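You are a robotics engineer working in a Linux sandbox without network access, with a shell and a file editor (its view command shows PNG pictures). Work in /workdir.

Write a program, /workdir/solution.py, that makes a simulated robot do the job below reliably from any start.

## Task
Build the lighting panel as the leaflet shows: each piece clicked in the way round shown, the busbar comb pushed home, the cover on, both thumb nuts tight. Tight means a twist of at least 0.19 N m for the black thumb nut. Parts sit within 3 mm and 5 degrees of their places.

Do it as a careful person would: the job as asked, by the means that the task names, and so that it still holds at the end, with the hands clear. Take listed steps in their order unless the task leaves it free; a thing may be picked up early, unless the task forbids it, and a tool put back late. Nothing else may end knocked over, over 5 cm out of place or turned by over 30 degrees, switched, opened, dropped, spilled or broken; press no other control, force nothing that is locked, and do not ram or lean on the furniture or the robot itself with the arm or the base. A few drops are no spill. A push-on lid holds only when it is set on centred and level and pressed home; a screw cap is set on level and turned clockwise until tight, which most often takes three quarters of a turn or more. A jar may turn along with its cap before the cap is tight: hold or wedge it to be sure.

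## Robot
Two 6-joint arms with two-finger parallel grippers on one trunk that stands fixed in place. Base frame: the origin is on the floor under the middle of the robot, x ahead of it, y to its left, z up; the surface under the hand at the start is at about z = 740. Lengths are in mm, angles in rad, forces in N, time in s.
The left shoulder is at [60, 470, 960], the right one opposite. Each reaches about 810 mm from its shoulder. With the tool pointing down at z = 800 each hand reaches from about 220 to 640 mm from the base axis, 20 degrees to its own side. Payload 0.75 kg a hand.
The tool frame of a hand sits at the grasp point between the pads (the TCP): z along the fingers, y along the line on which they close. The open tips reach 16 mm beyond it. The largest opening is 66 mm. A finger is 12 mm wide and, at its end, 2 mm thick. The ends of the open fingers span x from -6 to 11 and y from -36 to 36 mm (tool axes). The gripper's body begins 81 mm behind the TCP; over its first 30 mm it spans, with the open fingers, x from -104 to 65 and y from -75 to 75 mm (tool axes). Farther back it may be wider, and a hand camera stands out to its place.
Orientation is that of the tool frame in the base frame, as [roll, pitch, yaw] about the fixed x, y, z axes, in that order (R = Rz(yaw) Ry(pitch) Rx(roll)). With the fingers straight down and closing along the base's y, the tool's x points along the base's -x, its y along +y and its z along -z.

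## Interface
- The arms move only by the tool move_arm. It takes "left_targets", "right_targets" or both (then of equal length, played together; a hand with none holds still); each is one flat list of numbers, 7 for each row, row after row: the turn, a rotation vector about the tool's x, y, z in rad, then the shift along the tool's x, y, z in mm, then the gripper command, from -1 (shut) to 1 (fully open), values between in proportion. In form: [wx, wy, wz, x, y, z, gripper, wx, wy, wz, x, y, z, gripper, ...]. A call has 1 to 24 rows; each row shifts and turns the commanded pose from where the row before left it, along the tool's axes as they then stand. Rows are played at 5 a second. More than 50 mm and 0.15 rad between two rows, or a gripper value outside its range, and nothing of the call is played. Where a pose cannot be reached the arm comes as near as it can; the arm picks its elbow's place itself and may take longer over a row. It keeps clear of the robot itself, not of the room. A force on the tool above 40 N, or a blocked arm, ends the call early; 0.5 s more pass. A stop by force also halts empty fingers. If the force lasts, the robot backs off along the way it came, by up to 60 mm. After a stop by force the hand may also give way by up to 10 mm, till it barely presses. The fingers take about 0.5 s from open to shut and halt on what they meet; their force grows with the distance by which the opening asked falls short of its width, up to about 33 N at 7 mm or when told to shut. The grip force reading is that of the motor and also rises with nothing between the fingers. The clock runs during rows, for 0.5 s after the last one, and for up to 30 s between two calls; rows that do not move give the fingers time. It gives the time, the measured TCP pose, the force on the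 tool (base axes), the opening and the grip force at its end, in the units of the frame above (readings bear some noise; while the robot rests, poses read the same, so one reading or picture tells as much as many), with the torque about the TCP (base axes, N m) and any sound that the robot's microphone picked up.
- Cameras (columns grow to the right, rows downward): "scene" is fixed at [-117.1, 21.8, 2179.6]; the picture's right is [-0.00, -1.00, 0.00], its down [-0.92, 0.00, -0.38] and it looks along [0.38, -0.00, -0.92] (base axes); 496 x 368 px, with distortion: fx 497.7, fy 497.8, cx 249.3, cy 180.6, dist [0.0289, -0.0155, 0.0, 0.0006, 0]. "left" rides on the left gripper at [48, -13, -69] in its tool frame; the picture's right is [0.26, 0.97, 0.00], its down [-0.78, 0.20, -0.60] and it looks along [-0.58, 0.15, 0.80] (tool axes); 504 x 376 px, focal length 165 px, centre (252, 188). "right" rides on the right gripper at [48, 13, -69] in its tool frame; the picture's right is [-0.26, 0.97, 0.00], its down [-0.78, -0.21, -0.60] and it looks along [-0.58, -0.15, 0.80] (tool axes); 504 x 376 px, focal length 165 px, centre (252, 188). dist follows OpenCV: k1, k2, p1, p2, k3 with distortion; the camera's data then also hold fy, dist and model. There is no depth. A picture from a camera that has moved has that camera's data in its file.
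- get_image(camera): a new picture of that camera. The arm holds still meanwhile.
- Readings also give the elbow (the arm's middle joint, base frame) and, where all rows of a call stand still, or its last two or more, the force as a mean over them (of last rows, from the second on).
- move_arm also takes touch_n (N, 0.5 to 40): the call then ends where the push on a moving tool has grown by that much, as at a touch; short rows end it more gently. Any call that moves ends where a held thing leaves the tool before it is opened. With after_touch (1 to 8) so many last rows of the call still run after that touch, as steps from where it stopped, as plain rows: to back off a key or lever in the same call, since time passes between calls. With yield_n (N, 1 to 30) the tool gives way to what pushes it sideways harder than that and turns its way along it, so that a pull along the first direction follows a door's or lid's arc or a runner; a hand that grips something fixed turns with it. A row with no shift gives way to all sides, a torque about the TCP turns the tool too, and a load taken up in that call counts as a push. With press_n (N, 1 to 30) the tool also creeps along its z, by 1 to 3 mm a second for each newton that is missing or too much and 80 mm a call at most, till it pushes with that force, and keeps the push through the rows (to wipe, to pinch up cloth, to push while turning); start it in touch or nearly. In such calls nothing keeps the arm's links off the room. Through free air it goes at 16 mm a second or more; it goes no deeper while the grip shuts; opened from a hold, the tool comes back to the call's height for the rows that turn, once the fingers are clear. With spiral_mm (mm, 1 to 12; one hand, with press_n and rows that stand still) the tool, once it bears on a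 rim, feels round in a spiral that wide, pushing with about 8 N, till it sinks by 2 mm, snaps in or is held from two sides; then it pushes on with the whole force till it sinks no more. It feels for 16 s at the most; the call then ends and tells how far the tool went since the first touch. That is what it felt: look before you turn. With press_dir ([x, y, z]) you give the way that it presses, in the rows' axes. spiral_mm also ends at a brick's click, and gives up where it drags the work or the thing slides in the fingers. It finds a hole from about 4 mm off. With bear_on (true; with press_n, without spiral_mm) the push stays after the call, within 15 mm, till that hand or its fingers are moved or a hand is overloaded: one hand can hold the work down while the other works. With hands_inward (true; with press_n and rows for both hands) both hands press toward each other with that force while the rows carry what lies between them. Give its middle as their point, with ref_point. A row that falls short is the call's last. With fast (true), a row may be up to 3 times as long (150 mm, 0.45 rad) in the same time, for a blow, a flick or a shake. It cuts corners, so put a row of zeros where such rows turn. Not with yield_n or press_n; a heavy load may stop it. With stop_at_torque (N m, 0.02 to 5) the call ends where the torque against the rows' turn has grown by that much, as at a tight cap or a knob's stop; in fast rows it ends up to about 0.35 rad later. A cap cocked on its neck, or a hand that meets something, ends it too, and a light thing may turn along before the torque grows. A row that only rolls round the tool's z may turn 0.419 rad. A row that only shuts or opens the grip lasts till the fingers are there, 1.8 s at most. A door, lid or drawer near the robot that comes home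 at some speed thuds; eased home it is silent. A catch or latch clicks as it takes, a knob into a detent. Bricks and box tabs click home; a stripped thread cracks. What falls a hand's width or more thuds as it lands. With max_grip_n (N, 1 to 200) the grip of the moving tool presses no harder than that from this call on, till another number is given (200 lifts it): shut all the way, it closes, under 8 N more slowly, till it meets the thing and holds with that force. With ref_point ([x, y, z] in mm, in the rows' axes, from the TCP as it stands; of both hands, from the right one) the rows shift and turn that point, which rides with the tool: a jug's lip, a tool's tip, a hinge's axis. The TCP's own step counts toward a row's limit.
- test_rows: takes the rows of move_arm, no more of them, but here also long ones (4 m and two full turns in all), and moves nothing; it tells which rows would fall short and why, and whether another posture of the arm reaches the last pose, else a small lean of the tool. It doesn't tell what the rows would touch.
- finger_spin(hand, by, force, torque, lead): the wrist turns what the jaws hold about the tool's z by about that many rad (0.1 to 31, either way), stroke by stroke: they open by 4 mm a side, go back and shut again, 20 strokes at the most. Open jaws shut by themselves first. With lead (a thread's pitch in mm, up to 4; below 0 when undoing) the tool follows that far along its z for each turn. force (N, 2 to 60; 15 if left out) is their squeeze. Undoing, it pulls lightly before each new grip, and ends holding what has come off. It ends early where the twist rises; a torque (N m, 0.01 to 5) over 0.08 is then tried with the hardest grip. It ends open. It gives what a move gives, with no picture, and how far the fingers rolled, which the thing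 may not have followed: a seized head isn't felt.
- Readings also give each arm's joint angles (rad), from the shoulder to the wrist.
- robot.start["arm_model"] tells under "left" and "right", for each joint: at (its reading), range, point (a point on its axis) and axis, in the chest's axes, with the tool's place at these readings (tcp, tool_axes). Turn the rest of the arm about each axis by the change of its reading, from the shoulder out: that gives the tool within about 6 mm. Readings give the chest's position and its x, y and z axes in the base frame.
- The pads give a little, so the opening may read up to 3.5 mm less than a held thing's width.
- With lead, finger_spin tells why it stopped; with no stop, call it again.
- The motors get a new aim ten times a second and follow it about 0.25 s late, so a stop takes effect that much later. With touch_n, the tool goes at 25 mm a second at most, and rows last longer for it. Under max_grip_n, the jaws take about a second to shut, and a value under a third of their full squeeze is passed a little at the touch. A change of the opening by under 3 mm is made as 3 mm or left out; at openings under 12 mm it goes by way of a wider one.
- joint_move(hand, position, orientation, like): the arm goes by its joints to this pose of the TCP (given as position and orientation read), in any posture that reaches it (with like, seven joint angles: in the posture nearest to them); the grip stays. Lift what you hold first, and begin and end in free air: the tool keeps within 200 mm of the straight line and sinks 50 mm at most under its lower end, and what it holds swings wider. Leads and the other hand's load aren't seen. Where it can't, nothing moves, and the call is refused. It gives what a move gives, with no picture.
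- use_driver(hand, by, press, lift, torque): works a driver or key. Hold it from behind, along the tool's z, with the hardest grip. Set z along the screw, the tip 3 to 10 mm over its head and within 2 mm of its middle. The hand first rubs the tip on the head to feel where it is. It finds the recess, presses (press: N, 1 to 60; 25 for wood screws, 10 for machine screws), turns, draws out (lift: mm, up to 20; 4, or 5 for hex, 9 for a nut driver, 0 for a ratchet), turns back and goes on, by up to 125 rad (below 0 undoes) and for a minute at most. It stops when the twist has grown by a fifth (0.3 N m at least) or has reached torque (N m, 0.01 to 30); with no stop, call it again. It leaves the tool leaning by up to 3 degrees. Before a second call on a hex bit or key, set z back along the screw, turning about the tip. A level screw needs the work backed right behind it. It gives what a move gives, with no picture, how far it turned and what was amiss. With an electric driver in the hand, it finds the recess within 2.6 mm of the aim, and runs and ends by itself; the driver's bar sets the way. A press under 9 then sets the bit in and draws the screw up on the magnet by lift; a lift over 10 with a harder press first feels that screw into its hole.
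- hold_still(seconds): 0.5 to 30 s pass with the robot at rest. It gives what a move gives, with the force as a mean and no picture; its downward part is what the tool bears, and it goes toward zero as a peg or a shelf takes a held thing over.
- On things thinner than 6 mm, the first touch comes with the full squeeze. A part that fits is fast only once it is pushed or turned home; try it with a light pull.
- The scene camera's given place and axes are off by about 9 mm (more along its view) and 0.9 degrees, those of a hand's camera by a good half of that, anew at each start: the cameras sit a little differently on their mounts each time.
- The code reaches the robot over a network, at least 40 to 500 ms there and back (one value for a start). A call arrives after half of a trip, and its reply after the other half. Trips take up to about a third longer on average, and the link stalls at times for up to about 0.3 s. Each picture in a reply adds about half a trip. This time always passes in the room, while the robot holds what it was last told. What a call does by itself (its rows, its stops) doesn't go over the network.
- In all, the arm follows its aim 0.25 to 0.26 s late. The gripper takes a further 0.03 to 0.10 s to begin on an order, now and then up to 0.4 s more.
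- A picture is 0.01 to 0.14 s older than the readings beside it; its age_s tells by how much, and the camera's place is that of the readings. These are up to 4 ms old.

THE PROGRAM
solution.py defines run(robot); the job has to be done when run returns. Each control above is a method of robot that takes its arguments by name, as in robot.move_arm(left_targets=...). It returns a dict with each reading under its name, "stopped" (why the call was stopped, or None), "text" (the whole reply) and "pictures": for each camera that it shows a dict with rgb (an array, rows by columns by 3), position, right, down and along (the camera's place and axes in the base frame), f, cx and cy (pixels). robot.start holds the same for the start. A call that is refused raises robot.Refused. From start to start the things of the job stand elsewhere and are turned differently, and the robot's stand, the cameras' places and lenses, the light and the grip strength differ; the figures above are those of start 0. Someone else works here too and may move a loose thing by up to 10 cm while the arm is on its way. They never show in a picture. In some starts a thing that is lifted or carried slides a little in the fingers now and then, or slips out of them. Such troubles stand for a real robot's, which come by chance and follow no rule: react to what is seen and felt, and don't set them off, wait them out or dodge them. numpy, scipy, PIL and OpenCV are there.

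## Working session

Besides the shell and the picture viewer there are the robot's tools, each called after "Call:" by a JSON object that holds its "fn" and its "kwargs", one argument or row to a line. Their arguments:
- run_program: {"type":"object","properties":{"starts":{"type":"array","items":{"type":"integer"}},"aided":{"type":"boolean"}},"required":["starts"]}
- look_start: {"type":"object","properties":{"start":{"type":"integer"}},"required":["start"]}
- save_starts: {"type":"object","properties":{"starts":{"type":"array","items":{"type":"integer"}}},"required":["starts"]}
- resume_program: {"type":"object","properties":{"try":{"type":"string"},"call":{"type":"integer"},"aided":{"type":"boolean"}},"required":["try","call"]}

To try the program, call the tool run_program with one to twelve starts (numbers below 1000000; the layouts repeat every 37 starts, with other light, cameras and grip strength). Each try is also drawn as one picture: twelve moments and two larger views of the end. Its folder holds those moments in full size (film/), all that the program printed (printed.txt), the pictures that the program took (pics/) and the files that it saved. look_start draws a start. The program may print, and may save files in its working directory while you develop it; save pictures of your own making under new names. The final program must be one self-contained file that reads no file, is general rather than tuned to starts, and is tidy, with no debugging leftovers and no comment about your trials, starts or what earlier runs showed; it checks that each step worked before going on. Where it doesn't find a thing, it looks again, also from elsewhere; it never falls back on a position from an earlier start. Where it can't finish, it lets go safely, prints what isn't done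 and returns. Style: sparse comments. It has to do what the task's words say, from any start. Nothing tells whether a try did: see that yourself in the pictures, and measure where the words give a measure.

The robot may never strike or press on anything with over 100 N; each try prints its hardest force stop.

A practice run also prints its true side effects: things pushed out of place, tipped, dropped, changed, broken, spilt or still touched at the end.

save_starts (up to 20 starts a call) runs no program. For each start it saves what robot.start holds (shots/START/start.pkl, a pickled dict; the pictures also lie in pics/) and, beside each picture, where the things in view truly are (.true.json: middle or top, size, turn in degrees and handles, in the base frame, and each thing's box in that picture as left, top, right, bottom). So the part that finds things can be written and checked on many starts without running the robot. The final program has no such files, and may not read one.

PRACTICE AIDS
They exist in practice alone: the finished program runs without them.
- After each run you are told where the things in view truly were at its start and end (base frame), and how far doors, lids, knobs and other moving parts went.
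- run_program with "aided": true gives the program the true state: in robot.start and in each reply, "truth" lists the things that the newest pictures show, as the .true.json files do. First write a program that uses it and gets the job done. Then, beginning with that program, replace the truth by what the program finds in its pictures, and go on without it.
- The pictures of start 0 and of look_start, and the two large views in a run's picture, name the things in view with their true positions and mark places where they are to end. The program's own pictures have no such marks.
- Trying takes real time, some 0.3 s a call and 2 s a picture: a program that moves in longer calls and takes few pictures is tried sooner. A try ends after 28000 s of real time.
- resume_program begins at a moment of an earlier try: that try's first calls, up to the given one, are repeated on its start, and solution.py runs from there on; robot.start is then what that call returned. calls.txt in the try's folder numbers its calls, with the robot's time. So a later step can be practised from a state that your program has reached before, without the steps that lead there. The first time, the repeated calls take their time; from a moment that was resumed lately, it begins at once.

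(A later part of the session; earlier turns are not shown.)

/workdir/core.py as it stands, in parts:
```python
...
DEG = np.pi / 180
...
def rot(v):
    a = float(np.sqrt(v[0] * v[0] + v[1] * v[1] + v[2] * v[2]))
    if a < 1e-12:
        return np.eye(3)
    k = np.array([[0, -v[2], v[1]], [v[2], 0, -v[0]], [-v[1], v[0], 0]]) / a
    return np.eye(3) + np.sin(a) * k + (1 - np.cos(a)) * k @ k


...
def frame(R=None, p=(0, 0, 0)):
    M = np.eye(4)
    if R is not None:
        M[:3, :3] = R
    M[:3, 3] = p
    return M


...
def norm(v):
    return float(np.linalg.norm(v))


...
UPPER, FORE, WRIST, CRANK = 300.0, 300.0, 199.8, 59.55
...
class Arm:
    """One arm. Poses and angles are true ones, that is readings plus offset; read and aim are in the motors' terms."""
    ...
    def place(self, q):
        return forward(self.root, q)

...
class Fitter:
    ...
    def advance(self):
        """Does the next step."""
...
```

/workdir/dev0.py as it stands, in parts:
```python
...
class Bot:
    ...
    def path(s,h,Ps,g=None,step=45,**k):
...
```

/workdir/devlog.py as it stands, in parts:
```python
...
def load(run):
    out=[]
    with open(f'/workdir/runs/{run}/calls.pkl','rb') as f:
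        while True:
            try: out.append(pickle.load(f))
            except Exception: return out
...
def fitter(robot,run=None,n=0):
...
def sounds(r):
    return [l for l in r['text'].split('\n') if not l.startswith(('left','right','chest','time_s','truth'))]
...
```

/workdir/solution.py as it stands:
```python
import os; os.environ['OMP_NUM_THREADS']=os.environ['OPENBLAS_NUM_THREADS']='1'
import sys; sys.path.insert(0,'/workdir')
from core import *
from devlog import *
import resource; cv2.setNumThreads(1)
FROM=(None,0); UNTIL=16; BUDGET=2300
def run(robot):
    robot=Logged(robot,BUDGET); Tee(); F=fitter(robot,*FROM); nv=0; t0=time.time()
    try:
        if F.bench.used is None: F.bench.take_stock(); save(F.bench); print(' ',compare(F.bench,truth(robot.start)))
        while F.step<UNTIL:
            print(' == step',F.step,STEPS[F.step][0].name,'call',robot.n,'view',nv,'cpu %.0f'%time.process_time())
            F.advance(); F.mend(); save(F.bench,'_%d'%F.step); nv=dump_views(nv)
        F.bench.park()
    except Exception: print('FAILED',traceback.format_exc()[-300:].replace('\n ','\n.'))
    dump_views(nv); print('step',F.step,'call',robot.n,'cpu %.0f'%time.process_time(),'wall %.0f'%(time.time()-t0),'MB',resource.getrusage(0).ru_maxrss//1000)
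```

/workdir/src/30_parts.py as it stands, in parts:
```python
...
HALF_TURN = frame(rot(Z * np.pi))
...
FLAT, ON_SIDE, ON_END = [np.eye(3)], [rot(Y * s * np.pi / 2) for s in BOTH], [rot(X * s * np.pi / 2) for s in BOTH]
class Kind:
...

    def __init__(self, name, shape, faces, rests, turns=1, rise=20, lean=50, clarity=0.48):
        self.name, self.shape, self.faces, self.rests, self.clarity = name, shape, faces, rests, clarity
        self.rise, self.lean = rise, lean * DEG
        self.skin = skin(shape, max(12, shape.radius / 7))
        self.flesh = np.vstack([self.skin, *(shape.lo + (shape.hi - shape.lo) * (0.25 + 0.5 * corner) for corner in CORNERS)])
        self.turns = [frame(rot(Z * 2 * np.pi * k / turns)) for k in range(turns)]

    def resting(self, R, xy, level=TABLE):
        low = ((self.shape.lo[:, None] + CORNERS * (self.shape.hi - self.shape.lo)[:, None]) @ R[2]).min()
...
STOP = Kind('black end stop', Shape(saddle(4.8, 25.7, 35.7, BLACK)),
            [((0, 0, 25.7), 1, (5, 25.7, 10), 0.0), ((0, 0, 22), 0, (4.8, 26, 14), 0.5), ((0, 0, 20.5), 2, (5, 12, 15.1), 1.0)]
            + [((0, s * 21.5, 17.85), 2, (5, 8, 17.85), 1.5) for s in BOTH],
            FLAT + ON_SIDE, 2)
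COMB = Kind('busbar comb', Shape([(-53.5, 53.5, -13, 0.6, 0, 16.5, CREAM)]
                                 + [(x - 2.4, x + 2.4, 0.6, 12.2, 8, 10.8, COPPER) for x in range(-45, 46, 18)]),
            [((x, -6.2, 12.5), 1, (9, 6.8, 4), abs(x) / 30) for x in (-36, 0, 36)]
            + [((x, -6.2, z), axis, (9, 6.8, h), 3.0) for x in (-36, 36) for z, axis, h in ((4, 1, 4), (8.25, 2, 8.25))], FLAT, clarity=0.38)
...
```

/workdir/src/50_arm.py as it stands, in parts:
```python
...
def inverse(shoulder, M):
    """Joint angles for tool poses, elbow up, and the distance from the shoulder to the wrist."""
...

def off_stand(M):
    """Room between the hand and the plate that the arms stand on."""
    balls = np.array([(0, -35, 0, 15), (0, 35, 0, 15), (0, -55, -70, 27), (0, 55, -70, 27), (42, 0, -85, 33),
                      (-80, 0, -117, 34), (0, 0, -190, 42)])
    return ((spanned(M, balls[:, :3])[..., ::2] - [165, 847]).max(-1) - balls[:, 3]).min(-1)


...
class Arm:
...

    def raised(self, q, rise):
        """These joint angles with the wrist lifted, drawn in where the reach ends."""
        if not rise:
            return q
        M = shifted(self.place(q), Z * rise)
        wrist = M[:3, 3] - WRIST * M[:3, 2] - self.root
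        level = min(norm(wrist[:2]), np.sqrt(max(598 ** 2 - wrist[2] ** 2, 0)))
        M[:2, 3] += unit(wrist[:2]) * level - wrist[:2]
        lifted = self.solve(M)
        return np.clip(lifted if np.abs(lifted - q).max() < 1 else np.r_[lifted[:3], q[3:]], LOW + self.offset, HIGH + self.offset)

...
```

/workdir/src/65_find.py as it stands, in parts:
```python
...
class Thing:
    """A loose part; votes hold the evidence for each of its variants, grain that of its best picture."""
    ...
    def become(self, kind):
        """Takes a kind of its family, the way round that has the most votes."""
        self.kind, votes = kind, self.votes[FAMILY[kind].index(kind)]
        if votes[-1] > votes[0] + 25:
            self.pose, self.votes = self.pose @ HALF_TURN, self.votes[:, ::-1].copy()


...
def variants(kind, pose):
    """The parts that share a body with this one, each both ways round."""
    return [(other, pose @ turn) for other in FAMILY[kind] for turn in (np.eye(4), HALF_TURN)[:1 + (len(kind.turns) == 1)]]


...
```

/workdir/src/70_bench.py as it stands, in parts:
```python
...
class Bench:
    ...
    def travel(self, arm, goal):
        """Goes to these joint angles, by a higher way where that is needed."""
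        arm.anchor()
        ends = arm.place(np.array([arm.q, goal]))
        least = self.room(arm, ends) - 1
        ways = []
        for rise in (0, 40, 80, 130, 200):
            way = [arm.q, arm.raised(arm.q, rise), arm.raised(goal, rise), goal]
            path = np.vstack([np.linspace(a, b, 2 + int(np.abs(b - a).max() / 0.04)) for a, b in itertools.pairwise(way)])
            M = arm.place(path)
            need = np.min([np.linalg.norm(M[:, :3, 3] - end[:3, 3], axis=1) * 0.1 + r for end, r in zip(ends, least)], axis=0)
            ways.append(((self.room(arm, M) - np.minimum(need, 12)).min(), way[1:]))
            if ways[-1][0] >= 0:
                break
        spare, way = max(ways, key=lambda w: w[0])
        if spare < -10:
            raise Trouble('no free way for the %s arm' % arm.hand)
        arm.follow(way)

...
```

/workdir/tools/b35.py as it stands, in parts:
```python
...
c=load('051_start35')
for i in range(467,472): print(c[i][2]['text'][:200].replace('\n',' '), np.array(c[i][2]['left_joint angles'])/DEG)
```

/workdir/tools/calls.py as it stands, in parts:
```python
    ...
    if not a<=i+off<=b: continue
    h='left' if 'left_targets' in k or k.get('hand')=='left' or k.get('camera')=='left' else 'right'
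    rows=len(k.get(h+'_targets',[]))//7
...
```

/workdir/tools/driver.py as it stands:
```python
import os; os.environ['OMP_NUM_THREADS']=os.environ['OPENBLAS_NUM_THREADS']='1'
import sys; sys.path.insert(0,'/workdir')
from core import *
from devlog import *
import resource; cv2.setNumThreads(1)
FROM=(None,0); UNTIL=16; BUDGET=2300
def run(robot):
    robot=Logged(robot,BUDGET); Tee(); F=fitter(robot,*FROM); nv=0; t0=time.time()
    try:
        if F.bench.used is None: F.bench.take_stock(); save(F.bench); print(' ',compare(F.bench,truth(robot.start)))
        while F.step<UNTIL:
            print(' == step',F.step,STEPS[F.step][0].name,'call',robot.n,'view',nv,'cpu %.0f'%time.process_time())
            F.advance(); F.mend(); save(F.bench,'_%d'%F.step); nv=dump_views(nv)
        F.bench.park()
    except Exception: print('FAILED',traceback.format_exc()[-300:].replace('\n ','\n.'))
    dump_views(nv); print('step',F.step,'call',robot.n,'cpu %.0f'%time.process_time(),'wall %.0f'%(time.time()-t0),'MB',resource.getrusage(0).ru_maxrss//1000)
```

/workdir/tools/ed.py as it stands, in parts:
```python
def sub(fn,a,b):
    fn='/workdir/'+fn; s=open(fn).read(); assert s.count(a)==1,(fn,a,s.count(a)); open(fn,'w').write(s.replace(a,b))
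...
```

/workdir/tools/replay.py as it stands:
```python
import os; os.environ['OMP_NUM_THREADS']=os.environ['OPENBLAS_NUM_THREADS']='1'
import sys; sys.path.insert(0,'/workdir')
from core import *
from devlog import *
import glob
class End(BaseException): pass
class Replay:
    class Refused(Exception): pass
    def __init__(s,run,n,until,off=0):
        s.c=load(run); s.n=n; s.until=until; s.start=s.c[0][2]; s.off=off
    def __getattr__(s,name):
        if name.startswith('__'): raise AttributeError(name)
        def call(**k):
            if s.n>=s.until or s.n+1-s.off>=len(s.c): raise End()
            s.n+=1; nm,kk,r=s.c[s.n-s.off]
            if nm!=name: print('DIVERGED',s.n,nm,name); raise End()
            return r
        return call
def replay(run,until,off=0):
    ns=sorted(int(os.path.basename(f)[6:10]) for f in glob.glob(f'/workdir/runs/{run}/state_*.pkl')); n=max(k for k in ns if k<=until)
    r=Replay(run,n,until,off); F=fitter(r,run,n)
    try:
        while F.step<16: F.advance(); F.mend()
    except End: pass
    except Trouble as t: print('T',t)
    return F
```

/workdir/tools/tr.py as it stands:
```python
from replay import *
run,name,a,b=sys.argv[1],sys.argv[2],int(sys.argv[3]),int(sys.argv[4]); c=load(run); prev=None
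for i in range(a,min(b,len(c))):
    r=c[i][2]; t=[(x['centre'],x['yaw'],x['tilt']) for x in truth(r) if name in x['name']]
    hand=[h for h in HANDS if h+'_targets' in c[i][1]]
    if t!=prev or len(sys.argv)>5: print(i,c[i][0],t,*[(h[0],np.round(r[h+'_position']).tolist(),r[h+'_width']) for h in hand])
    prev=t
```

```bash
cd /workdir && export OMP_NUM_THREADS=1 OPENBLAS_NUM_THREADS=1; head -22 runs/052_start29/log.txt | cut -c1-150; cd tools; python tr.py 052_start29 "nut" 50 90 all | cut -c1-150; cd ..;  grep -n -B12 -A22 "missed the black end" runs/052_start9/log.txt | cut -c1-150
```

```text
  16 things, shift [-4.07 -6.3   0.13], bad []
 == step 0 blue neutral bar call 53 view 0 cpu 34
  takeL setL takeL fitL 240 cost 10.59 call 53 tilt 45.0 room 7.64
   look 0.71 [391.5   0.7   0.7   1. ] [ 1.7  0.5 -0.   0.   0.  -0.1] inf
   near 15 [-0.3 -0.2 -1.1  0.2  0.4 -0.4] [0. 0. 0. 0. 0. 0.]
   in width 0.0 25.6
   forget black thumb nut [646.6  41.9 748.6]
  trouble at call 64
Setback: the fingers missed the black thumb nut.
  drag inf call 71
   look 0.47 [1753.     0.8    0.8    0.7] [ 0.2  1.2  0.1  0.  -0.   0.4] inf
   drag True [-25.   43.3   0. ] [-0.1 -0.2  3.5  0.2  0.5 -0.3] [-7.3  4.   3.5]
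   dragged [-24.3  43.9   3.4   0.3   0.5  -0.2] [ 6.9 -3.5 -3.9]
  drag 4.49 call 82
   look 0.54 [2370.3    0.6    0.6    1. ] [ 0.3 -1.  -1.  -0.   0.  -0.3] inf
   drag False [-12.5  21.7   0. ] [0.  1.3 1.4 0.2 0.2 0.1] [0.7 0.6 9.1]
   dragged [-13.3  25.4   1.6   0.4   0.6   0.2] [ 7.  -6.2  3.2]
  takeL passR passL fitL 241 cost 10.22 call 93 tilt 15.0 room 27.13
   look 0.52 [2649.9    0.7    0.6    1. ] [ 0.2 -0.3 -0.3  0.   0.   0.1] inf
   near 15 [ 0.6 -0.7 -0.5  0.2  0.6 -0.4] [0. 0. 0. 0. 0. 0.]
   in width 25.1 26.0
   wide 55.95 59.56
50 move_arm [([649.0, 48.0, 748.0], 39.0, 0), ([496.0, -360.0, 748.0], 0.0, 0)] ('r', [329.0, 38.0, 857.0], 66.0)
51 get_image [([649.0, 48.0, 748.0], 39.0, 0), ([496.0, -360.0, 748.0], 0.0, 0)]
52 move_arm [([649.0, 48.0, 748.0], 39.0, 0), ([496.0, -360.0, 748.0], 0.0, 0)] ('r', [355.0, -216.0, 869.0], 66.0)
53 get_image [([649.0, 48.0, 748.0], 39.0, 0), ([496.0, -360.0, 748.0], 0.0, 0)]
54 move_arm [([649.0, 48.0, 748.0], 39.0, 0), ([496.0, -360.0, 748.0], 0.0, 0)] ('r', [41.0, -227.0, 1115.0], 66.0)
55 move_arm [([649.0, 48.0, 748.0], 39.0, 0), ([496.0, -360.0, 748.0], 0.0, 0)] ('l', [603.0, 56.0, 820.0], 66.0)
56 move_arm [([649.0, 48.0, 748.0], 39.0, 0), ([496.0, -360.0, 748.0], 0.0, 0)] ('l', [603.0, 56.0, 820.0], 66.0)
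57 get_image [([649.0, 48.0, 748.0], 39.0, 0), ([496.0, -360.0, 748.0], 0.0, 0)]
58 move_arm [([708.0, 60.0, 748.0], 40.0, 0), ([496.0, -360.0, 748.0], 0.0, 0)] ('l', [621.0, 47.0, 779.0], 40.0)
59 move_arm [([708.0, 60.0, 748.0], 40.0, 0), ([496.0, -360.0, 748.0], 0.0, 0)] ('l', [623.0, 48.0, 776.0], 40.0)
60 move_arm [([708.0, 60.0, 748.0], 40.0, 0), ([496.0, -360.0, 748.0], 0.0, 0)] ('l', [625.0, 48.0, 776.0], 40.0)
61 move_arm [([708.0, 60.0, 748.0], 40.0, 0), ([496.0, -360.0, 748.0], 0.0, 0)] ('l', [633.0, 41.0, 765.0], 40.0)
62 move_arm [([708.0, 60.0, 748.0], 40.0, 0), ([496.0, -360.0, 748.0], 0.0, 0)] ('l', [635.0, 40.0, 767.0], 0.0)
63 move_arm [([708.0, 60.0, 748.0], 40.0, 0), ([496.0, -360.0, 748.0], 0.0, 0)] ('l', [634.0, 41.0, 765.0], 40.0)
64 move_arm [([708.0, 60.0, 748.0], 40.0, 0), ([496.0, -360.0, 748.0], 0.0, 0)] ('l', [605.0, 58.0, 798.0], 40.0)
65 joint_move [([708.0, 60.0, 748.0], 40.0, 0), ([496.0, -360.0, 748.0], 0.0, 0)]
66 move_arm [([708.0, 60.0, 748.0], 40.0, 0), ([496.0, -360.0, 748.0], 0.0, 0)] ('l', [592.0, 73.0, 854.0], 40.0)
67 get_image [([708.0, 60.0, 748.0], 40.0, 0), ([496.0, -360.0, 748.0], 0.0, 0)]
68 move_arm [([708.0, 60.0, 748.0], 40.0, 0), ([496.0, -360.0, 748.0], 0.0, 0)] ('l', [592.0, 74.0, 854.0], 40.0)
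69 get_image [([708.0, 60.0, 748.0], 40.0, 0), ([496.0, -360.0, 748.0], 0.0, 0)]
70 move_arm [([708.0, 60.0, 748.0], 40.0, 0), ([496.0, -360.0, 748.0], 0.0, 0)] ('l', [580.0, 44.0, 852.0], 40.0)
71 get_image [([708.0, 60.0, 748.0], 40.0, 0), ([496.0, -360.0, 748.0], 0.0, 0)]
72 move_arm [([708.0, 60.0, 748.0], 40.0, 0), ([496.0, -360.0, 748.0], 0.0, 0)] ('l', [598.0, 76.0, 816.0], 66.0)
73 move_arm [([708.0, 60.0, 748.0], 40.0, 0), ([496.0, -360.0, 748.0], 0.0, 0)] ('l', [626.0, 134.0, 814.0], 66.0)
74 move_arm [([708.0, 60.0, 748.0], 40.0, 0), ([496.0, -360.0, 748.0], 0.0, 0)] ('l', [633.0, 155.0, 815.0], 66.0)
75 get_image [([708.0, 60.0, 748.0], 40.0, 0), ([496.0, -360.0, 748.0], 0.0, 0)]
76 move_arm [([708.0, 60.0, 748.0], 40.0, 0), ([496.0, -360.0, 748.0], 0.0, 0)] ('l', [651.0, 141.0, 783.0], 0.0)
77 move_arm [([708.0, 60.0, 748.0], 40.0, 0), ([496.0, -360.0, 748.0], 0.0, 0)] ('l', [655.0, 136.0, 758.0], 0.0)
78 move_arm [([708.0, 60.0, 748.0], 40.0, 0), ([496.0, -360.0, 748.0], 0.0, 0)] ('l', [630.0, 180.0, 757.0], 0.0)
79 move_arm [([708.0, 60.0, 748.0], 40.0, 0), ([496.0, -360.0, 748.0], 0.0, 0)] ('l', [630.0, 181.0, 757.0], 0.0)
80 move_arm [([708.0, 60.0, 748.0], 40.0, 0), ([496.0, -360.0, 748.0], 0.0, 0)] ('l', [622.0, 185.0, 805.0], 0.0)
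81 move_arm [([708.0, 60.0, 748.0], 40.0, 0), ([496.0, -360.0, 748.0], 0.0, 0)] ('l', [621.0, 185.0, 805.0], 66.0)
82 get_image [([708.0, 60.0, 748.0], 40.0, 0), ([496.0, -360.0, 748.0], 0.0, 0)]
83 move_arm [([708.0, 60.0, 748.0], 40.0, 0), ([496.0, -360.0, 748.0], 0.0, 0)] ('l', [608.0, 215.0, 817.0], 66.0)
84 move_arm [([708.0, 60.0, 748.0], 40.0, 0), ([496.0, -360.0, 748.0], 0.0, 0)] ('l', [608.0, 217.0, 817.0], 66.0)
85 get_image [([708.0, 60.0, 748.0], 40.0, 0), ([496.0, -360.0, 748.0], 0.0, 0)]
86 move_arm [([708.0, 60.0, 748.0], 40.0, 0), ([496.0, -360.0, 748.0], 0.0, 0)] ('l', [617.0, 214.0, 786.0], 0.0)
87 move_arm [([708.0, 60.0, 748.0], 40.0, 0), ([496.0, -360.0, 748.0], 0.0, 0)] ('l', [621.0, 216.0, 778.0], 0.0)
88 move_arm [([708.0, 60.0, 748.0], 40.0, 0), ([496.0, -360.0, 748.0], 0.0, 0)] ('l', [621.0, 216.0, 776.0], 0.0)
89 move_arm [([708.0, 60.0, 748.0], 40.0, 0), ([496.0, -360.0, 748.0], 0.0, 0)] ('l', [607.0, 239.0, 776.0], 0.0)
262-   hover [0.  0.  7.8] [ 0.1 -0.7  8.3 -0.1  0.   0.2]
263-   nudged [ 0.7 -1.3  2.1 -0.2 -0.2  0.5]
264-   bear 1.5 [ 0.   0.  -2.9] [-0.5  0.6  1.1 -0.   0.2  0.2] [-2.3 -5.   8. ]
265-   bear 8 [-0.5  0.5  1.1] [-0.8 -0.  -1.3 -0.  -0.1 -0.1] [ 2.  -4.3 10.4]
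266-   bear 15 [-0.8 -0.  -1.3] [-0.4 -0.1 -2.2 -0.2 -0.1 -0.2] [-0.1 -4.2 16.7]
267- == step 11 black end stop call 441 view 59 cpu 131
268-  takeR passL setL takeR fitR 189 cost 12.64 call 441 tilt 15.0 room 13.57
269-   look 0.75 [2050.3    0.8    0.8    1. ] [ 1.3 -0.5 -0.4 -0.   0.   0. ] inf
270-   near 15 [ 0.8 -0.1  0.2 -0.2  0.1  0.1] [0. 0. 0. 0. 0. 0.]
271-   in width 0.0 30.2
272-   forget black end stop [ 592.2 -114.7  744.8]
273-  trouble at call 450
274:Setback: the fingers missed the black end stop.
275-  takeR passL setL takeR fitR 226 cost 14.22 call 457 tilt 30.0 room 16.26
276-   look 0.73 [1878.9    0.9    0.8    1. ] [-0.1  0.4 -0.1 -0.   0.   0.1] inf
277-   near 15 [ 0.1 -0.3 -0.9  0.   0.1  0.1] [0. 0. 0. 0. 0. 0.]
278-   in width 34.7 35.7
279-   held 0.79 0.79 0.79 [ 0.   0.   0.  -0.3 -0.6  0.3] 34.7 inf
280-  passL setL takeR fitR 144 cost 10.77 call 466 tilt 55.35 room 53.98
281-   held 0.77 0.77 0.77 [-0.   0.1 -0.1 -0.1  0.1  0.1] 34.7 inf
282-   near 39 [ 0.4  1.   0.   0.2  0.1 -0.2] [-0.4 -0.4 -1.3 -0.   0.1  0.1]
283-   in width 8.4 9.6
284-   held 0.84 0.83 0.84 [-0.9 -1.4 -0.5  0.7  0.7 -0.2] 8.4 inf
285-  setL takeR fitR 320 cost 6.12 call 483 tilt 44.85 room 15.52
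286-  trouble at call 485
287-Setback: the left arm was stopped: out of reach.
288-  setL takeR fitR 320 cost 9.12 call 487 tilt 44.85 room 15.52
289-  trouble at call 488
290-Setback: the left arm was stopped: out of reach.
291-  setL takeR fitR 320 cost 12.12 call 490 tilt 44.85 room 15.52
292-  trouble at call 491
293-Setback: the left arm was stopped: out of reach.
294-  passR setR takeR fitR 8 cost 14.15 call 493 tilt 58.29 room 56.39
295-   held 0.8 0.8 0.8 [-0.1  0.4  0.2 -0.5  0.2 -0.7] 8.4 inf
296-   near 15 [-0.4 -0.3 -1.  -0.3 -0.1 -0.1] [ 0.1  0.   0.9  0.   0.  -0. ]
```

```bash
cd /workdir/tools && export OMP_NUM_THREADS=1 OPENBLAS_NUM_THREADS=1; python tr.py 052_start9 "end stop" 441 458 | cut -c1-150; cat > w9.py <<'E'
from replay import *
import io,contextlib,core
o=Arm.play
def play(s,aims,rest=3,**k):
    if s.robot.n>=483:
        q,span=inverse(s.shoulder,np.array(aims))
        print(s.robot.n,s.hand,file=sys.stderr)
        for a,b in zip(q,span): print('  ',(a/DEG).round(),b.round(),file=sys.stderr)
    o(s,aims,rest,**k)
Arm.play=play
with contextlib.redirect_stdout(io.StringIO()): F=replay('052_start9',485)
c=load('052_start9'); print([l for l in sounds(c[485][2])], np.round(np.array(c[485][2]['left_joint angles'])/DEG))
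E
python w9.py 2>&1 | tail -42
```

```text
441 move_arm [([594.0, -117.0, 745.0], 129.0, 90)] ('r', [423.0, -110.0, 841.0], 52.7)
445 move_arm [([626.0, -42.0, 745.0], 114.0, 90)] ('r', [588.0, -119.0, 774.0], 43.7)
   [-48.  28.  89. -55.  36.   5.] 471.0
   [-49.  29.  88. -52.  36.   9.] 474.0
   [-50.  30.  87. -50.  35.  13.] 477.0
   [-50.  30.  87. -47.  35.  17.] 480.0
   [-51.  31.  86. -45.  34.  21.] 483.0
   [-52.  32.  85. -42.  34.  25.] 486.0
   [-53.  33.  84. -40.  33.  29.] 489.0
   [-54.  34.  83. -37.  33.  33.] 491.0
   [-54.  35.  82. -34.  32.  38.] 494.0
   [-55.  36.  81. -32.  32.  42.] 497.0
   [-56.  37.  80. -29.  31.  46.] 500.0
   [-57.  38.  79. -27.  31.  50.] 502.0
   [-57.  38.  78. -24.  30.  54.] 505.0
   [-58.  39.  77. -22.  30.  58.] 508.0
   [-59.  40.  76. -19.  29.  62.] 510.0
   [-60.  41.  76. -17.  29.  66.] 513.0
   [-60.  42.  75. -14.  28.  70.] 515.0
   [-61.  43.  74. -12.  28.  74.] 518.0
   [-62.  44.  73.  -9.  27.  78.] 520.0
   [-63.  44.  72.  -7.  27.  82.] 523.0
   [-63.  45.  71.  -4.  26.  86.] 525.0
   [-64.  46.  70.  -2.  26.  90.] 527.0
   [-65.  47.  69.   1.  26.  94.] 530.0
   [-66.  48.  68.   3.  25.  98.] 532.0
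   [-66.  49.  67.   6.  25. 102.] 534.0
   [-67.  50.  67.   8.  24. 106.] 537.0
   [-68.  51.  66.  11.  24. 110.] 539.0
   [-69.  51.  65.  13.  23. 114.] 541.0
   [-69.  52.  64.  16.  23. 118.] 543.0
   [-70.  53.  63.  18.  22. 122.] 545.0
   [-71.  54.  62.  20.  22. 126.] 547.0
   [-72.  55.  61.  23.  21. 130.] 549.0
   [-73.  56.  60.  25.  21. 134.] 551.0
   [-73.  56.  60.  28.  20. 137.] 553.0
   [-74.  57.  59.  29.  20. 139.] 554.0
   [-74.  57.  59.  29.  20. 140.] 554.0
   [-74.  57.  59.  30.  20. 141.] 555.0
485 left
   [-70.  53.  64.  18.  23. 124.] 543.0
   [-70.  52.  64.  17.  24. 125.] 543.0
   [-70.  51.  64.  16.  25. 126.] 543.0
[] [  70.   54.    0.   64.  -19.   22. -123.]
```

```bash
cd /workdir/tools && export OMP_NUM_THREADS=1 OPENBLAS_NUM_THREADS=1; cat > w9.py <<'E'
from replay import *
c=load('052_start9')
for i in (485,488,491):
    r=c[i][2]; print(r['text'][:330].replace('\n',' | ')); print(np.round(r['left_position']),Rotation.from_euler('xyz',r['left_orientation']).as_matrix().round(2))
    M=frame(Rotation.from_euler('xyz',r['left_orientation']).as_matrix(),r['left_position']); print('off_stand',off_stand(M), 'wrist',M[:3,3]-WRIST*M[:3,2], 'elbow', r['left_elbow'])
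E
python w9.py; grep -l "out of reach" ../runs/0[45]*/log.txt
```

```text
time_s: 1010.3 | left_position: [310.0, -155.1, 798.0] | left_orientation: [2.71, -0.602, -0.361] | left_ft_force: [-2.4, 6.9, 1.0] | left_torque: [0.07, 0.05, 0.04] | left_width: 8.4 | left_gripper_force: 33.0 | left_joint angles: [1.227, 0.941, 0.0, 1.119, -0.33, 0.382, -2.15] | left_elbow: [154.0, 209.0, 1089.0] | left hand out of reach, appro
[ 310. -155.  798.] [[ 0.77 -0.54  0.33]
 [-0.29 -0.77 -0.57]
 [ 0.57  0.34 -0.75]]
off_stand 10.299311473391896 wrist [243.38 -40.61 947.58] elbow [154.0, 209.0, 1089.0]
time_s: 1014.2 | left_position: [303.1, -159.5, 805.1] | left_orientation: [2.813, -0.658, -0.527] | left_ft_force: [-2.6, 6.3, 2.2] | left_torque: [0.07, 0.04, 0.09] | left_width: 8.4 | left_gripper_force: 33.1 | left_joint angles: [1.243, 0.935, 0.0, 1.103, -0.349, 0.41, -2.269] | left_elbow: [148.9, 208.1, 1090.1] | left hand out of reach, app
[ 303. -160.  805.] [[ 0.68 -0.65  0.34]
 [-0.4  -0.72 -0.57]
 [ 0.61  0.26 -0.75]]
off_stand 9.847462945754216 wrist [235.57 -45.61 954.73] elbow [148.9, 208.1, 1090.1]
time_s: 1018.3 | left_position: [297.3, -163.0, 806.7] | left_orientation: [2.922, -0.7, -0.686] | left_ft_force: [-2.3, 7.6, 1.5] | left_torque: [0.07, 0.1, 0.09] | left_width: 8.4 | left_gripper_force: 33.0 | left_joint angles: [1.258, 0.939, 0.0, 1.091, -0.391, 0.426, -2.351] | left_elbow: [145.0, 206.2, 1088.9] | left hand out of reach, appro
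[ 297. -163.  807.] [[ 0.59 -0.73  0.35]
 [-0.48 -0.67 -0.57]
 [ 0.64  0.17 -0.75]]
off_stand 10.175940563090649 wrist [227.66 -49.75 955.85] elbow [145.0, 206.2, 1088.9]
../runs/050_start13/log.txt
../runs/052_start9/log.txt
```

```bash
cd /workdir/tools && export OMP_NUM_THREADS=1 OPENBLAS_NUM_THREADS=1; cat > w9.py <<'E'
from replay import *
c=load('052_start9')
for i in (485,):
    r=c[i][2]; print(r['text'][300:700].replace('\n',' | '))
c=load('050_start13')
for i,(nm,k,r) in enumerate(c):
    if 'out of reach' in r['text']:
        h='left' if 'left_targets' in k else 'right'
        t=r['text']; print(i,t[t.index('out of reach')-12:][:220].replace('\n',' | ')); M=frame(Rotation.from_euler('xyz',r[h+'_orientation']).as_matrix(),r[h+'_position']); print(M.round(2),off_stand(M))
E
python w9.py
```

```text
 | left hand out of reach, approached as far as the arm can: row 12 (row 12: the arm would meet the robot's body; short by 5.0 mm and 0.07 rad) | right_position: [56.4, -229.2, 1112.3] | right_orientation: [-3.124, 0.05, -1.6] | right_ft_force: [-0.4, 0.6, -0.7] | right_torque: [-0.04, 0.04, -0.06] | right_width: 48.7 | right_gripper_force: 0.0 | right_joint angles: [1.602, -0.407, 0.0, 1.801, -0.021, 1.698, 0.05
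1566  | right hand out of reach, approached as far as the arm can: row 4 (row 4: joint 2 at its end (1 is at the shoulder); short by 5.0 mm and 0.0 rad) | right joints allow a turn about the tool's z of: [4.189, -1.745] | chest pos
[[  0.38  -0.92  -0.04 479.2 ]
 [ -0.92  -0.38  -0.04 -60.1 ]
 [  0.02   0.06  -1.   850.9 ]
 [  0.     0.     0.     1.  ]] 239.39823654307338
1567  | right hand out of reach, approached as far as the arm can: row 3 (row 3: the arm is stretched; short by 8.0 mm and 0.0 rad) | right joints allow a turn about the tool's z of: [4.189, -1.745] | chest position: [-0.1, -0.1, 9
[[  0.38  -0.92  -0.06 475.8 ]
 [ -0.92  -0.38  -0.06 -63.5 ]
 [  0.03   0.08  -1.   856.2 ]
 [  0.     0.     0.     1.  ]] 237.1740254732773
1568  | right hand out of reach, approached as far as the arm can: row 2 (row 2: the arm is stretched; short by 8.0 mm and 0.0 rad) | right joints allow a turn about the tool's z of: [4.189, -1.745] | chest position: [-0.1, -0.1, 9
[[  0.38  -0.92  -0.06 475.3 ]
 [ -0.92  -0.38  -0.06 -64.2 ]
 [  0.03   0.07  -1.   863.8 ]
 [  0.     0.     0.     1.  ]] 236.5671634074161
1569  | right hand out of reach, approached as far as the arm can: row 3 (row 3: joint 2 at its end (1 is at the shoulder); short by 9.0 mm and 0.0 rad) | right joints allow a turn about the tool's z of: [4.189, -1.745] | chest pos
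[[  0.38  -0.92  -0.05 474.1 ]
 [ -0.92  -0.38  -0.05 -65.4 ]
 [  0.03   0.07  -1.   881.5 ]
 [  0.     0.     0.     1.  ]] 234.88434676530522
```

```bash
cd /workdir && export OMP_NUM_THREADS=1 OPENBLAS_NUM_THREADS=1; grep -n "HALF_TURN\|\.turns\|variants(" src/*.py | cut -c1-170; cat > /tmp/e.py <<'E'
import sys; sys.path.insert(0,'/workdir/tools')
from ed import *
sub('src/50_arm.py',"""                      (-80, 0, -117, 34), (0, 0, -190, 42)])
    return ((spanned""","""                      (-80, 0, -117, 46), (0, 0, -190, 42)])
    return ((spanned""")
sub('src/50_arm.py','''    def raised(self, q, rise):
        """These joint angles with the wrist lifted, drawn in where the reach ends."""
        if not rise:
            return q
''','''    def raised(self, q, rise, reach=600):
        """These joint angles with the wrist lifted, and drawn in to a reach or to where the arm's own ends."""
        if not rise:
            return q
''')
sub('src/50_arm.py',"level = min(norm(wrist[:2]), np.sqrt(","level = min(norm(wrist[:2]), reach, np.sqrt(")
sub('src/70_bench.py','''by a higher way where that is needed."""''','''by a higher or nearer way where that is needed."""''')
sub('src/70_bench.py','''        for rise in (0, 40, 80, 130, 200):
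            way = [arm.q, arm.raised(arm.q, rise), arm.raised(goal, rise), goal]
''','''        for reach, rise in itertools.product((600, 470, 370, 280), (0, 40, 80, 130, 200)):
            way = [arm.q, arm.raised(arm.q, rise, reach), arm.raised(goal, rise, reach), goal]
''')
sub('src/30_parts.py','''        self.turns = [frame(rot(Z * 2 * np.pi * k / turns)) for k in range(turns)]
''','''        self.turns = [frame(rot(Z * 2 * np.pi * k / turns)) for k in range(turns)]
        self.mistakes = [flip] if flip is not None else [HALF_TURN] * (turns == 1)
''')
sub('src/30_parts.py',"rise=20, lean=50, clarity=0.48):","rise=20, lean=50, clarity=0.48, flip=None):")
sub('src/30_parts.py','''            FLAT + ON_SIDE, 2)
COMB''','''            FLAT + ON_SIDE, 2, flip=frame(rot(X * np.pi), Z * 41.1))
COMB''')
sub('src/65_find.py',"self.pose @ HALF_TURN, self.votes","self.pose @ kind.mistakes[0], self.votes")
sub('src/65_find.py',"for turn in (np.eye(4), HALF_TURN)[:1 + (len(kind.turns) == 1)]]","for turn in (np.eye(4), *kind.mistakes)]")
E
python /tmp/e.py; ./build.sh; cat > tools/flip.py <<'E'
from replay import *
import io,contextlib,core
o=Thing.vote
def vote(s,view,others,close=False):
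    if s.kind is not STOP: return o(s,view,others,close)
    s.votes=np.zeros((1,2)); o(s,view,others,close); d=s.votes[0,0]-s.votes[0,1]; s.votes=np.zeros((1,2))
    print('%s%d'%('h'*close,d),end=' ',file=sys.stderr)
Thing.vote=vote
import devlog
for run in sys.argv[1:]:
    fs=sorted(glob.glob(f'/workdir/runs/{run}/state_*')); a=[int(os.path.basename(f)[6:10]) for f in fs if f.endswith(('_11.pkl','_12.pkl'))]
    if not a: continue
    r=Replay(run,a[0],(a+[a[0]+60])[1]); F=fitter(r,run,a[0])
    for t in F.bench.loose:
        if t.kind is STOP: t.votes=np.zeros((1,2))
    print('\n'+run,end=' ',file=sys.stderr)
    with contextlib.redirect_stdout(io.StringIO()):
        try: F.advance()
        except (End,Trouble): pass
E
cd tools; python flip.py 052_start35 052_start29 052_start22 052_start11 052_start9 052_start17 052_start24
```

```text
src/30_parts.py:8:HALF_TURN = frame(rot(Z * np.pi))
src/30_parts.py:63:        self.turns = [frame(rot(Z * 2 * np.pi * k / turns)) for k in range(turns)]
src/65_find.py:18:        self.votes, self.grain, self.looks = np.zeros(len(variants(kind, pose))).reshape(len(FAMILY[kind]), -1), np.inf, 0
src/65_find.py:42:                     for kind, pose in variants(self.kind, self.pose)]
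src/65_find.py:49:            self.pose, self.votes = self.pose @ HALF_TURN, self.votes[:, ::-1].copy()
src/65_find.py:158:def variants(kind, pose):
src/65_find.py:160:    return [(other, pose @ turn) for other in FAMILY[kind] for turn in (np.eye(4), HALF_TURN)[:1 + (len(kind.turns) == 1)]]
src/65_find.py:180:            turns = (0,) if kind is NUT else range(0, 180 if R is FLAT[0] and len(kind.turns) > 1 else 360, 15)
src/65_find.py:196:               for b in np.linspace(0, 2 * np.pi, max(1, 4 * round(5 * np.sin(a))), False) if b < 6.28 / len(kind.turns)]
src/70_bench.py:232:            kind, pose = max(variants(kind, pose), key=lambda v: weigh([view], v[0].shape, v[1], others, 400).gain)
src/80_plan.py:110:        self.seats = [seat @ turn for turn in thing.kind.turns[::12 if thing.kind is NUT else 1]]
src/80_plan.py:151:        poses = np.array([pose @ turn for turn in kind.turns[:12 if kind is NUT else 1:coarse]])
src/92_fit.py:151:        miss = min((gap(frame(p=at) @ turn, local) for turn in kind.turns), key=lambda t: norm(t[3:]))
052_start35 2 2 h-83 h90 h-464 11 h-870 h-668 h-710 h-591 
052_start29 142 h1038 h838 h610 h430 63 h501 h893 h885 h475 
052_start22 131 h1112 h1162 h347 h524 163 h626 h527 h527 h441 
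052_start11 196 h745 h764 h703 h701 172 h744 h569 h638 h353 
052_start9 242 170 120 54 200 h878 
052_start17 174 h682 h553 h547 
052_start24 279 h1211 h1023 h648 h560 h668 h470 
```

```bash
cd /workdir && export OMP_NUM_THREADS=1 OPENBLAS_NUM_THREADS=1; grep -c "mistakes" core.py; grep -n "def raised\|reach, rise in" core.py
cat > tools/w25.py <<'E'
from replay import *
import io,contextlib,core
o=Arm.follow
def follow(s,path,*a,**k):
    if s.robot.n>=138: print('way',s.place(np.array(path))[:,:3,3].round().tolist(),file=sys.stderr); raise End()
    o(s,path,*a,**k)
Arm.follow=follow
import devlog
r=Replay('052_start25',128,139); F=fitter(r,'052_start25',128)
for t in F.bench.loose:
    if t.kind is STOP: t.votes=np.array([[2000.,0]])
try: F.advance()
except End: pass
E
cd tools; python w25.py 2>&1 | tail -4; for r in 22 11 9 17 24; do python verify.py 052_start$r; done 2>&1 | cut -c1-220; grep stroke ../runs/052_start24/log.txt | sed -n '1,3p;38,50p' | cut -c1-130
```

```text
3
769:    def raised(self, q, rise, reach=600):
1394:        for reach, rise in itertools.product((600, 470, 370, 280), (0, 40, 80, 130, 200)):
   near 15 [ 0.8 -0.9 -0.6  0.1  0.2 -0.1] [0. 0. 0. 0. 0. 0.]
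   in width 25.0 26.0
   held 0.59 0.59 0.59 [ 0.9  0.4 -0.7  0.3 -0.6  0.6] 25.0 inf
  passR passL fitL 343 cost 9.55 call 138 tilt 44.59 room 59.49
052_start22 1219 calls 2356s {'snap': 12} stops [] ['white panel cover [0.  0.  2.2] yaw 0 tilt 0']
052_start11 1347 calls 2843s {'snap': 12} stops [] ['white panel cover [ 0.  -1.   2.2] yaw 0 tilt 0']
052_start9 1231 calls 2131s {'snap': 12} stops [] ['white panel cover [ 0.  -1.   2.2] yaw 0 tilt 0']
052_start17 1333 calls 2526s {'snap': 12} stops [] ['white panel cover [-1.  -1.   2.2] yaw 0 tilt 0']
052_start24 1239 calls 2169s {'snap': 12} stops [] ['white panel cover [0.  1.  2.2] yaw 0 tilt 0']
   stroke 0.13 27.0 0.04 [ 8.9  5.9 11.5] 24.6 [-0.5 -0.5 -0.5] 27.24
   stroke 0.26 27.0 0.06 [10.7  7.2  7.2] 25.0 [ 0.1  0.6 -1.7] 26.65
   stroke 0.38 27.0 0.05 [8.3 7.  7.8] 24.8 [-0.2  0.4 -2.2] 26.54
   stroke 4.86 27.0 0.08 [10.5  2.   8.9] 24.8 [-0.2  0.4 -1.8] 26.63
   stroke 4.98 27.0 0.06 [6.2 9.9 9. ] 23.5 [-0.   1.3 -1.8] 27.14
   stroke 5.11 27.0 0.06 [12.3  4.6  5. ] 23.1 [ 0.3  1.3 -1.8] 27.18
   stroke 5.24 27.0 0.06 [-0.7  8.4  4.9] 23.3 [0.3 0.9 0.3] 27.7
   stroke 5.37 27.0 0.02 [ 7.8  8.2 14.1] 24.6 [-1.3 -1.9  0.8] 26.43
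   stroke 5.49 27.0 0.05 [21.  13.9 36.2] 23.1 [ 0.1  1.3 -0.2] 14.11
   stroke 5.61 24.0 0.08 [13.9 36.2 34. ] 23.7 [-0.3  1.1 -0.5] -20.93
   stroke 0.11 24.0 0.05 [14.5 12.5 10.9] 25.0 [-0.7 -0.6 -1.5] 23.87
   stroke 0.22 24.0 0.04 [10.  12.5 10.6] 25.0 [ 0.   0.4 -1.2] 24.02
   stroke 0.33 24.0 0.03 [ 8.8 16.9 13.6] 25.0 [ 0.2  1.  -1.3] 24.11
   stroke 0.44 24.0 0.04 [10.3 10.4  9.1] 23.7 [ 0.1  1.2 -2. ] 24.21
   stroke 0.56 24.0 0.04 [12.1 10.   7.3] 23.1 [ 0.1  0.8 -2. ] 24.11
   stroke 0.67 24.0 0.02 [ 8.2 11.1  5.7] 23.1 [-0.1  0.7 -2.7] 23.94
```

```bash
cd /workdir/tools && export OMP_NUM_THREADS=1 OPENBLAS_NUM_THREADS=1; python w25.py 2>&1 | grep way; cd ..; cp tools/driver.py solution.py; cp core.py core_053.py
```

```text
way [[575.0, 519.0, 918.0], [380.0, 29.0, 1080.0], [380.0, 29.0, 950.0]]
```

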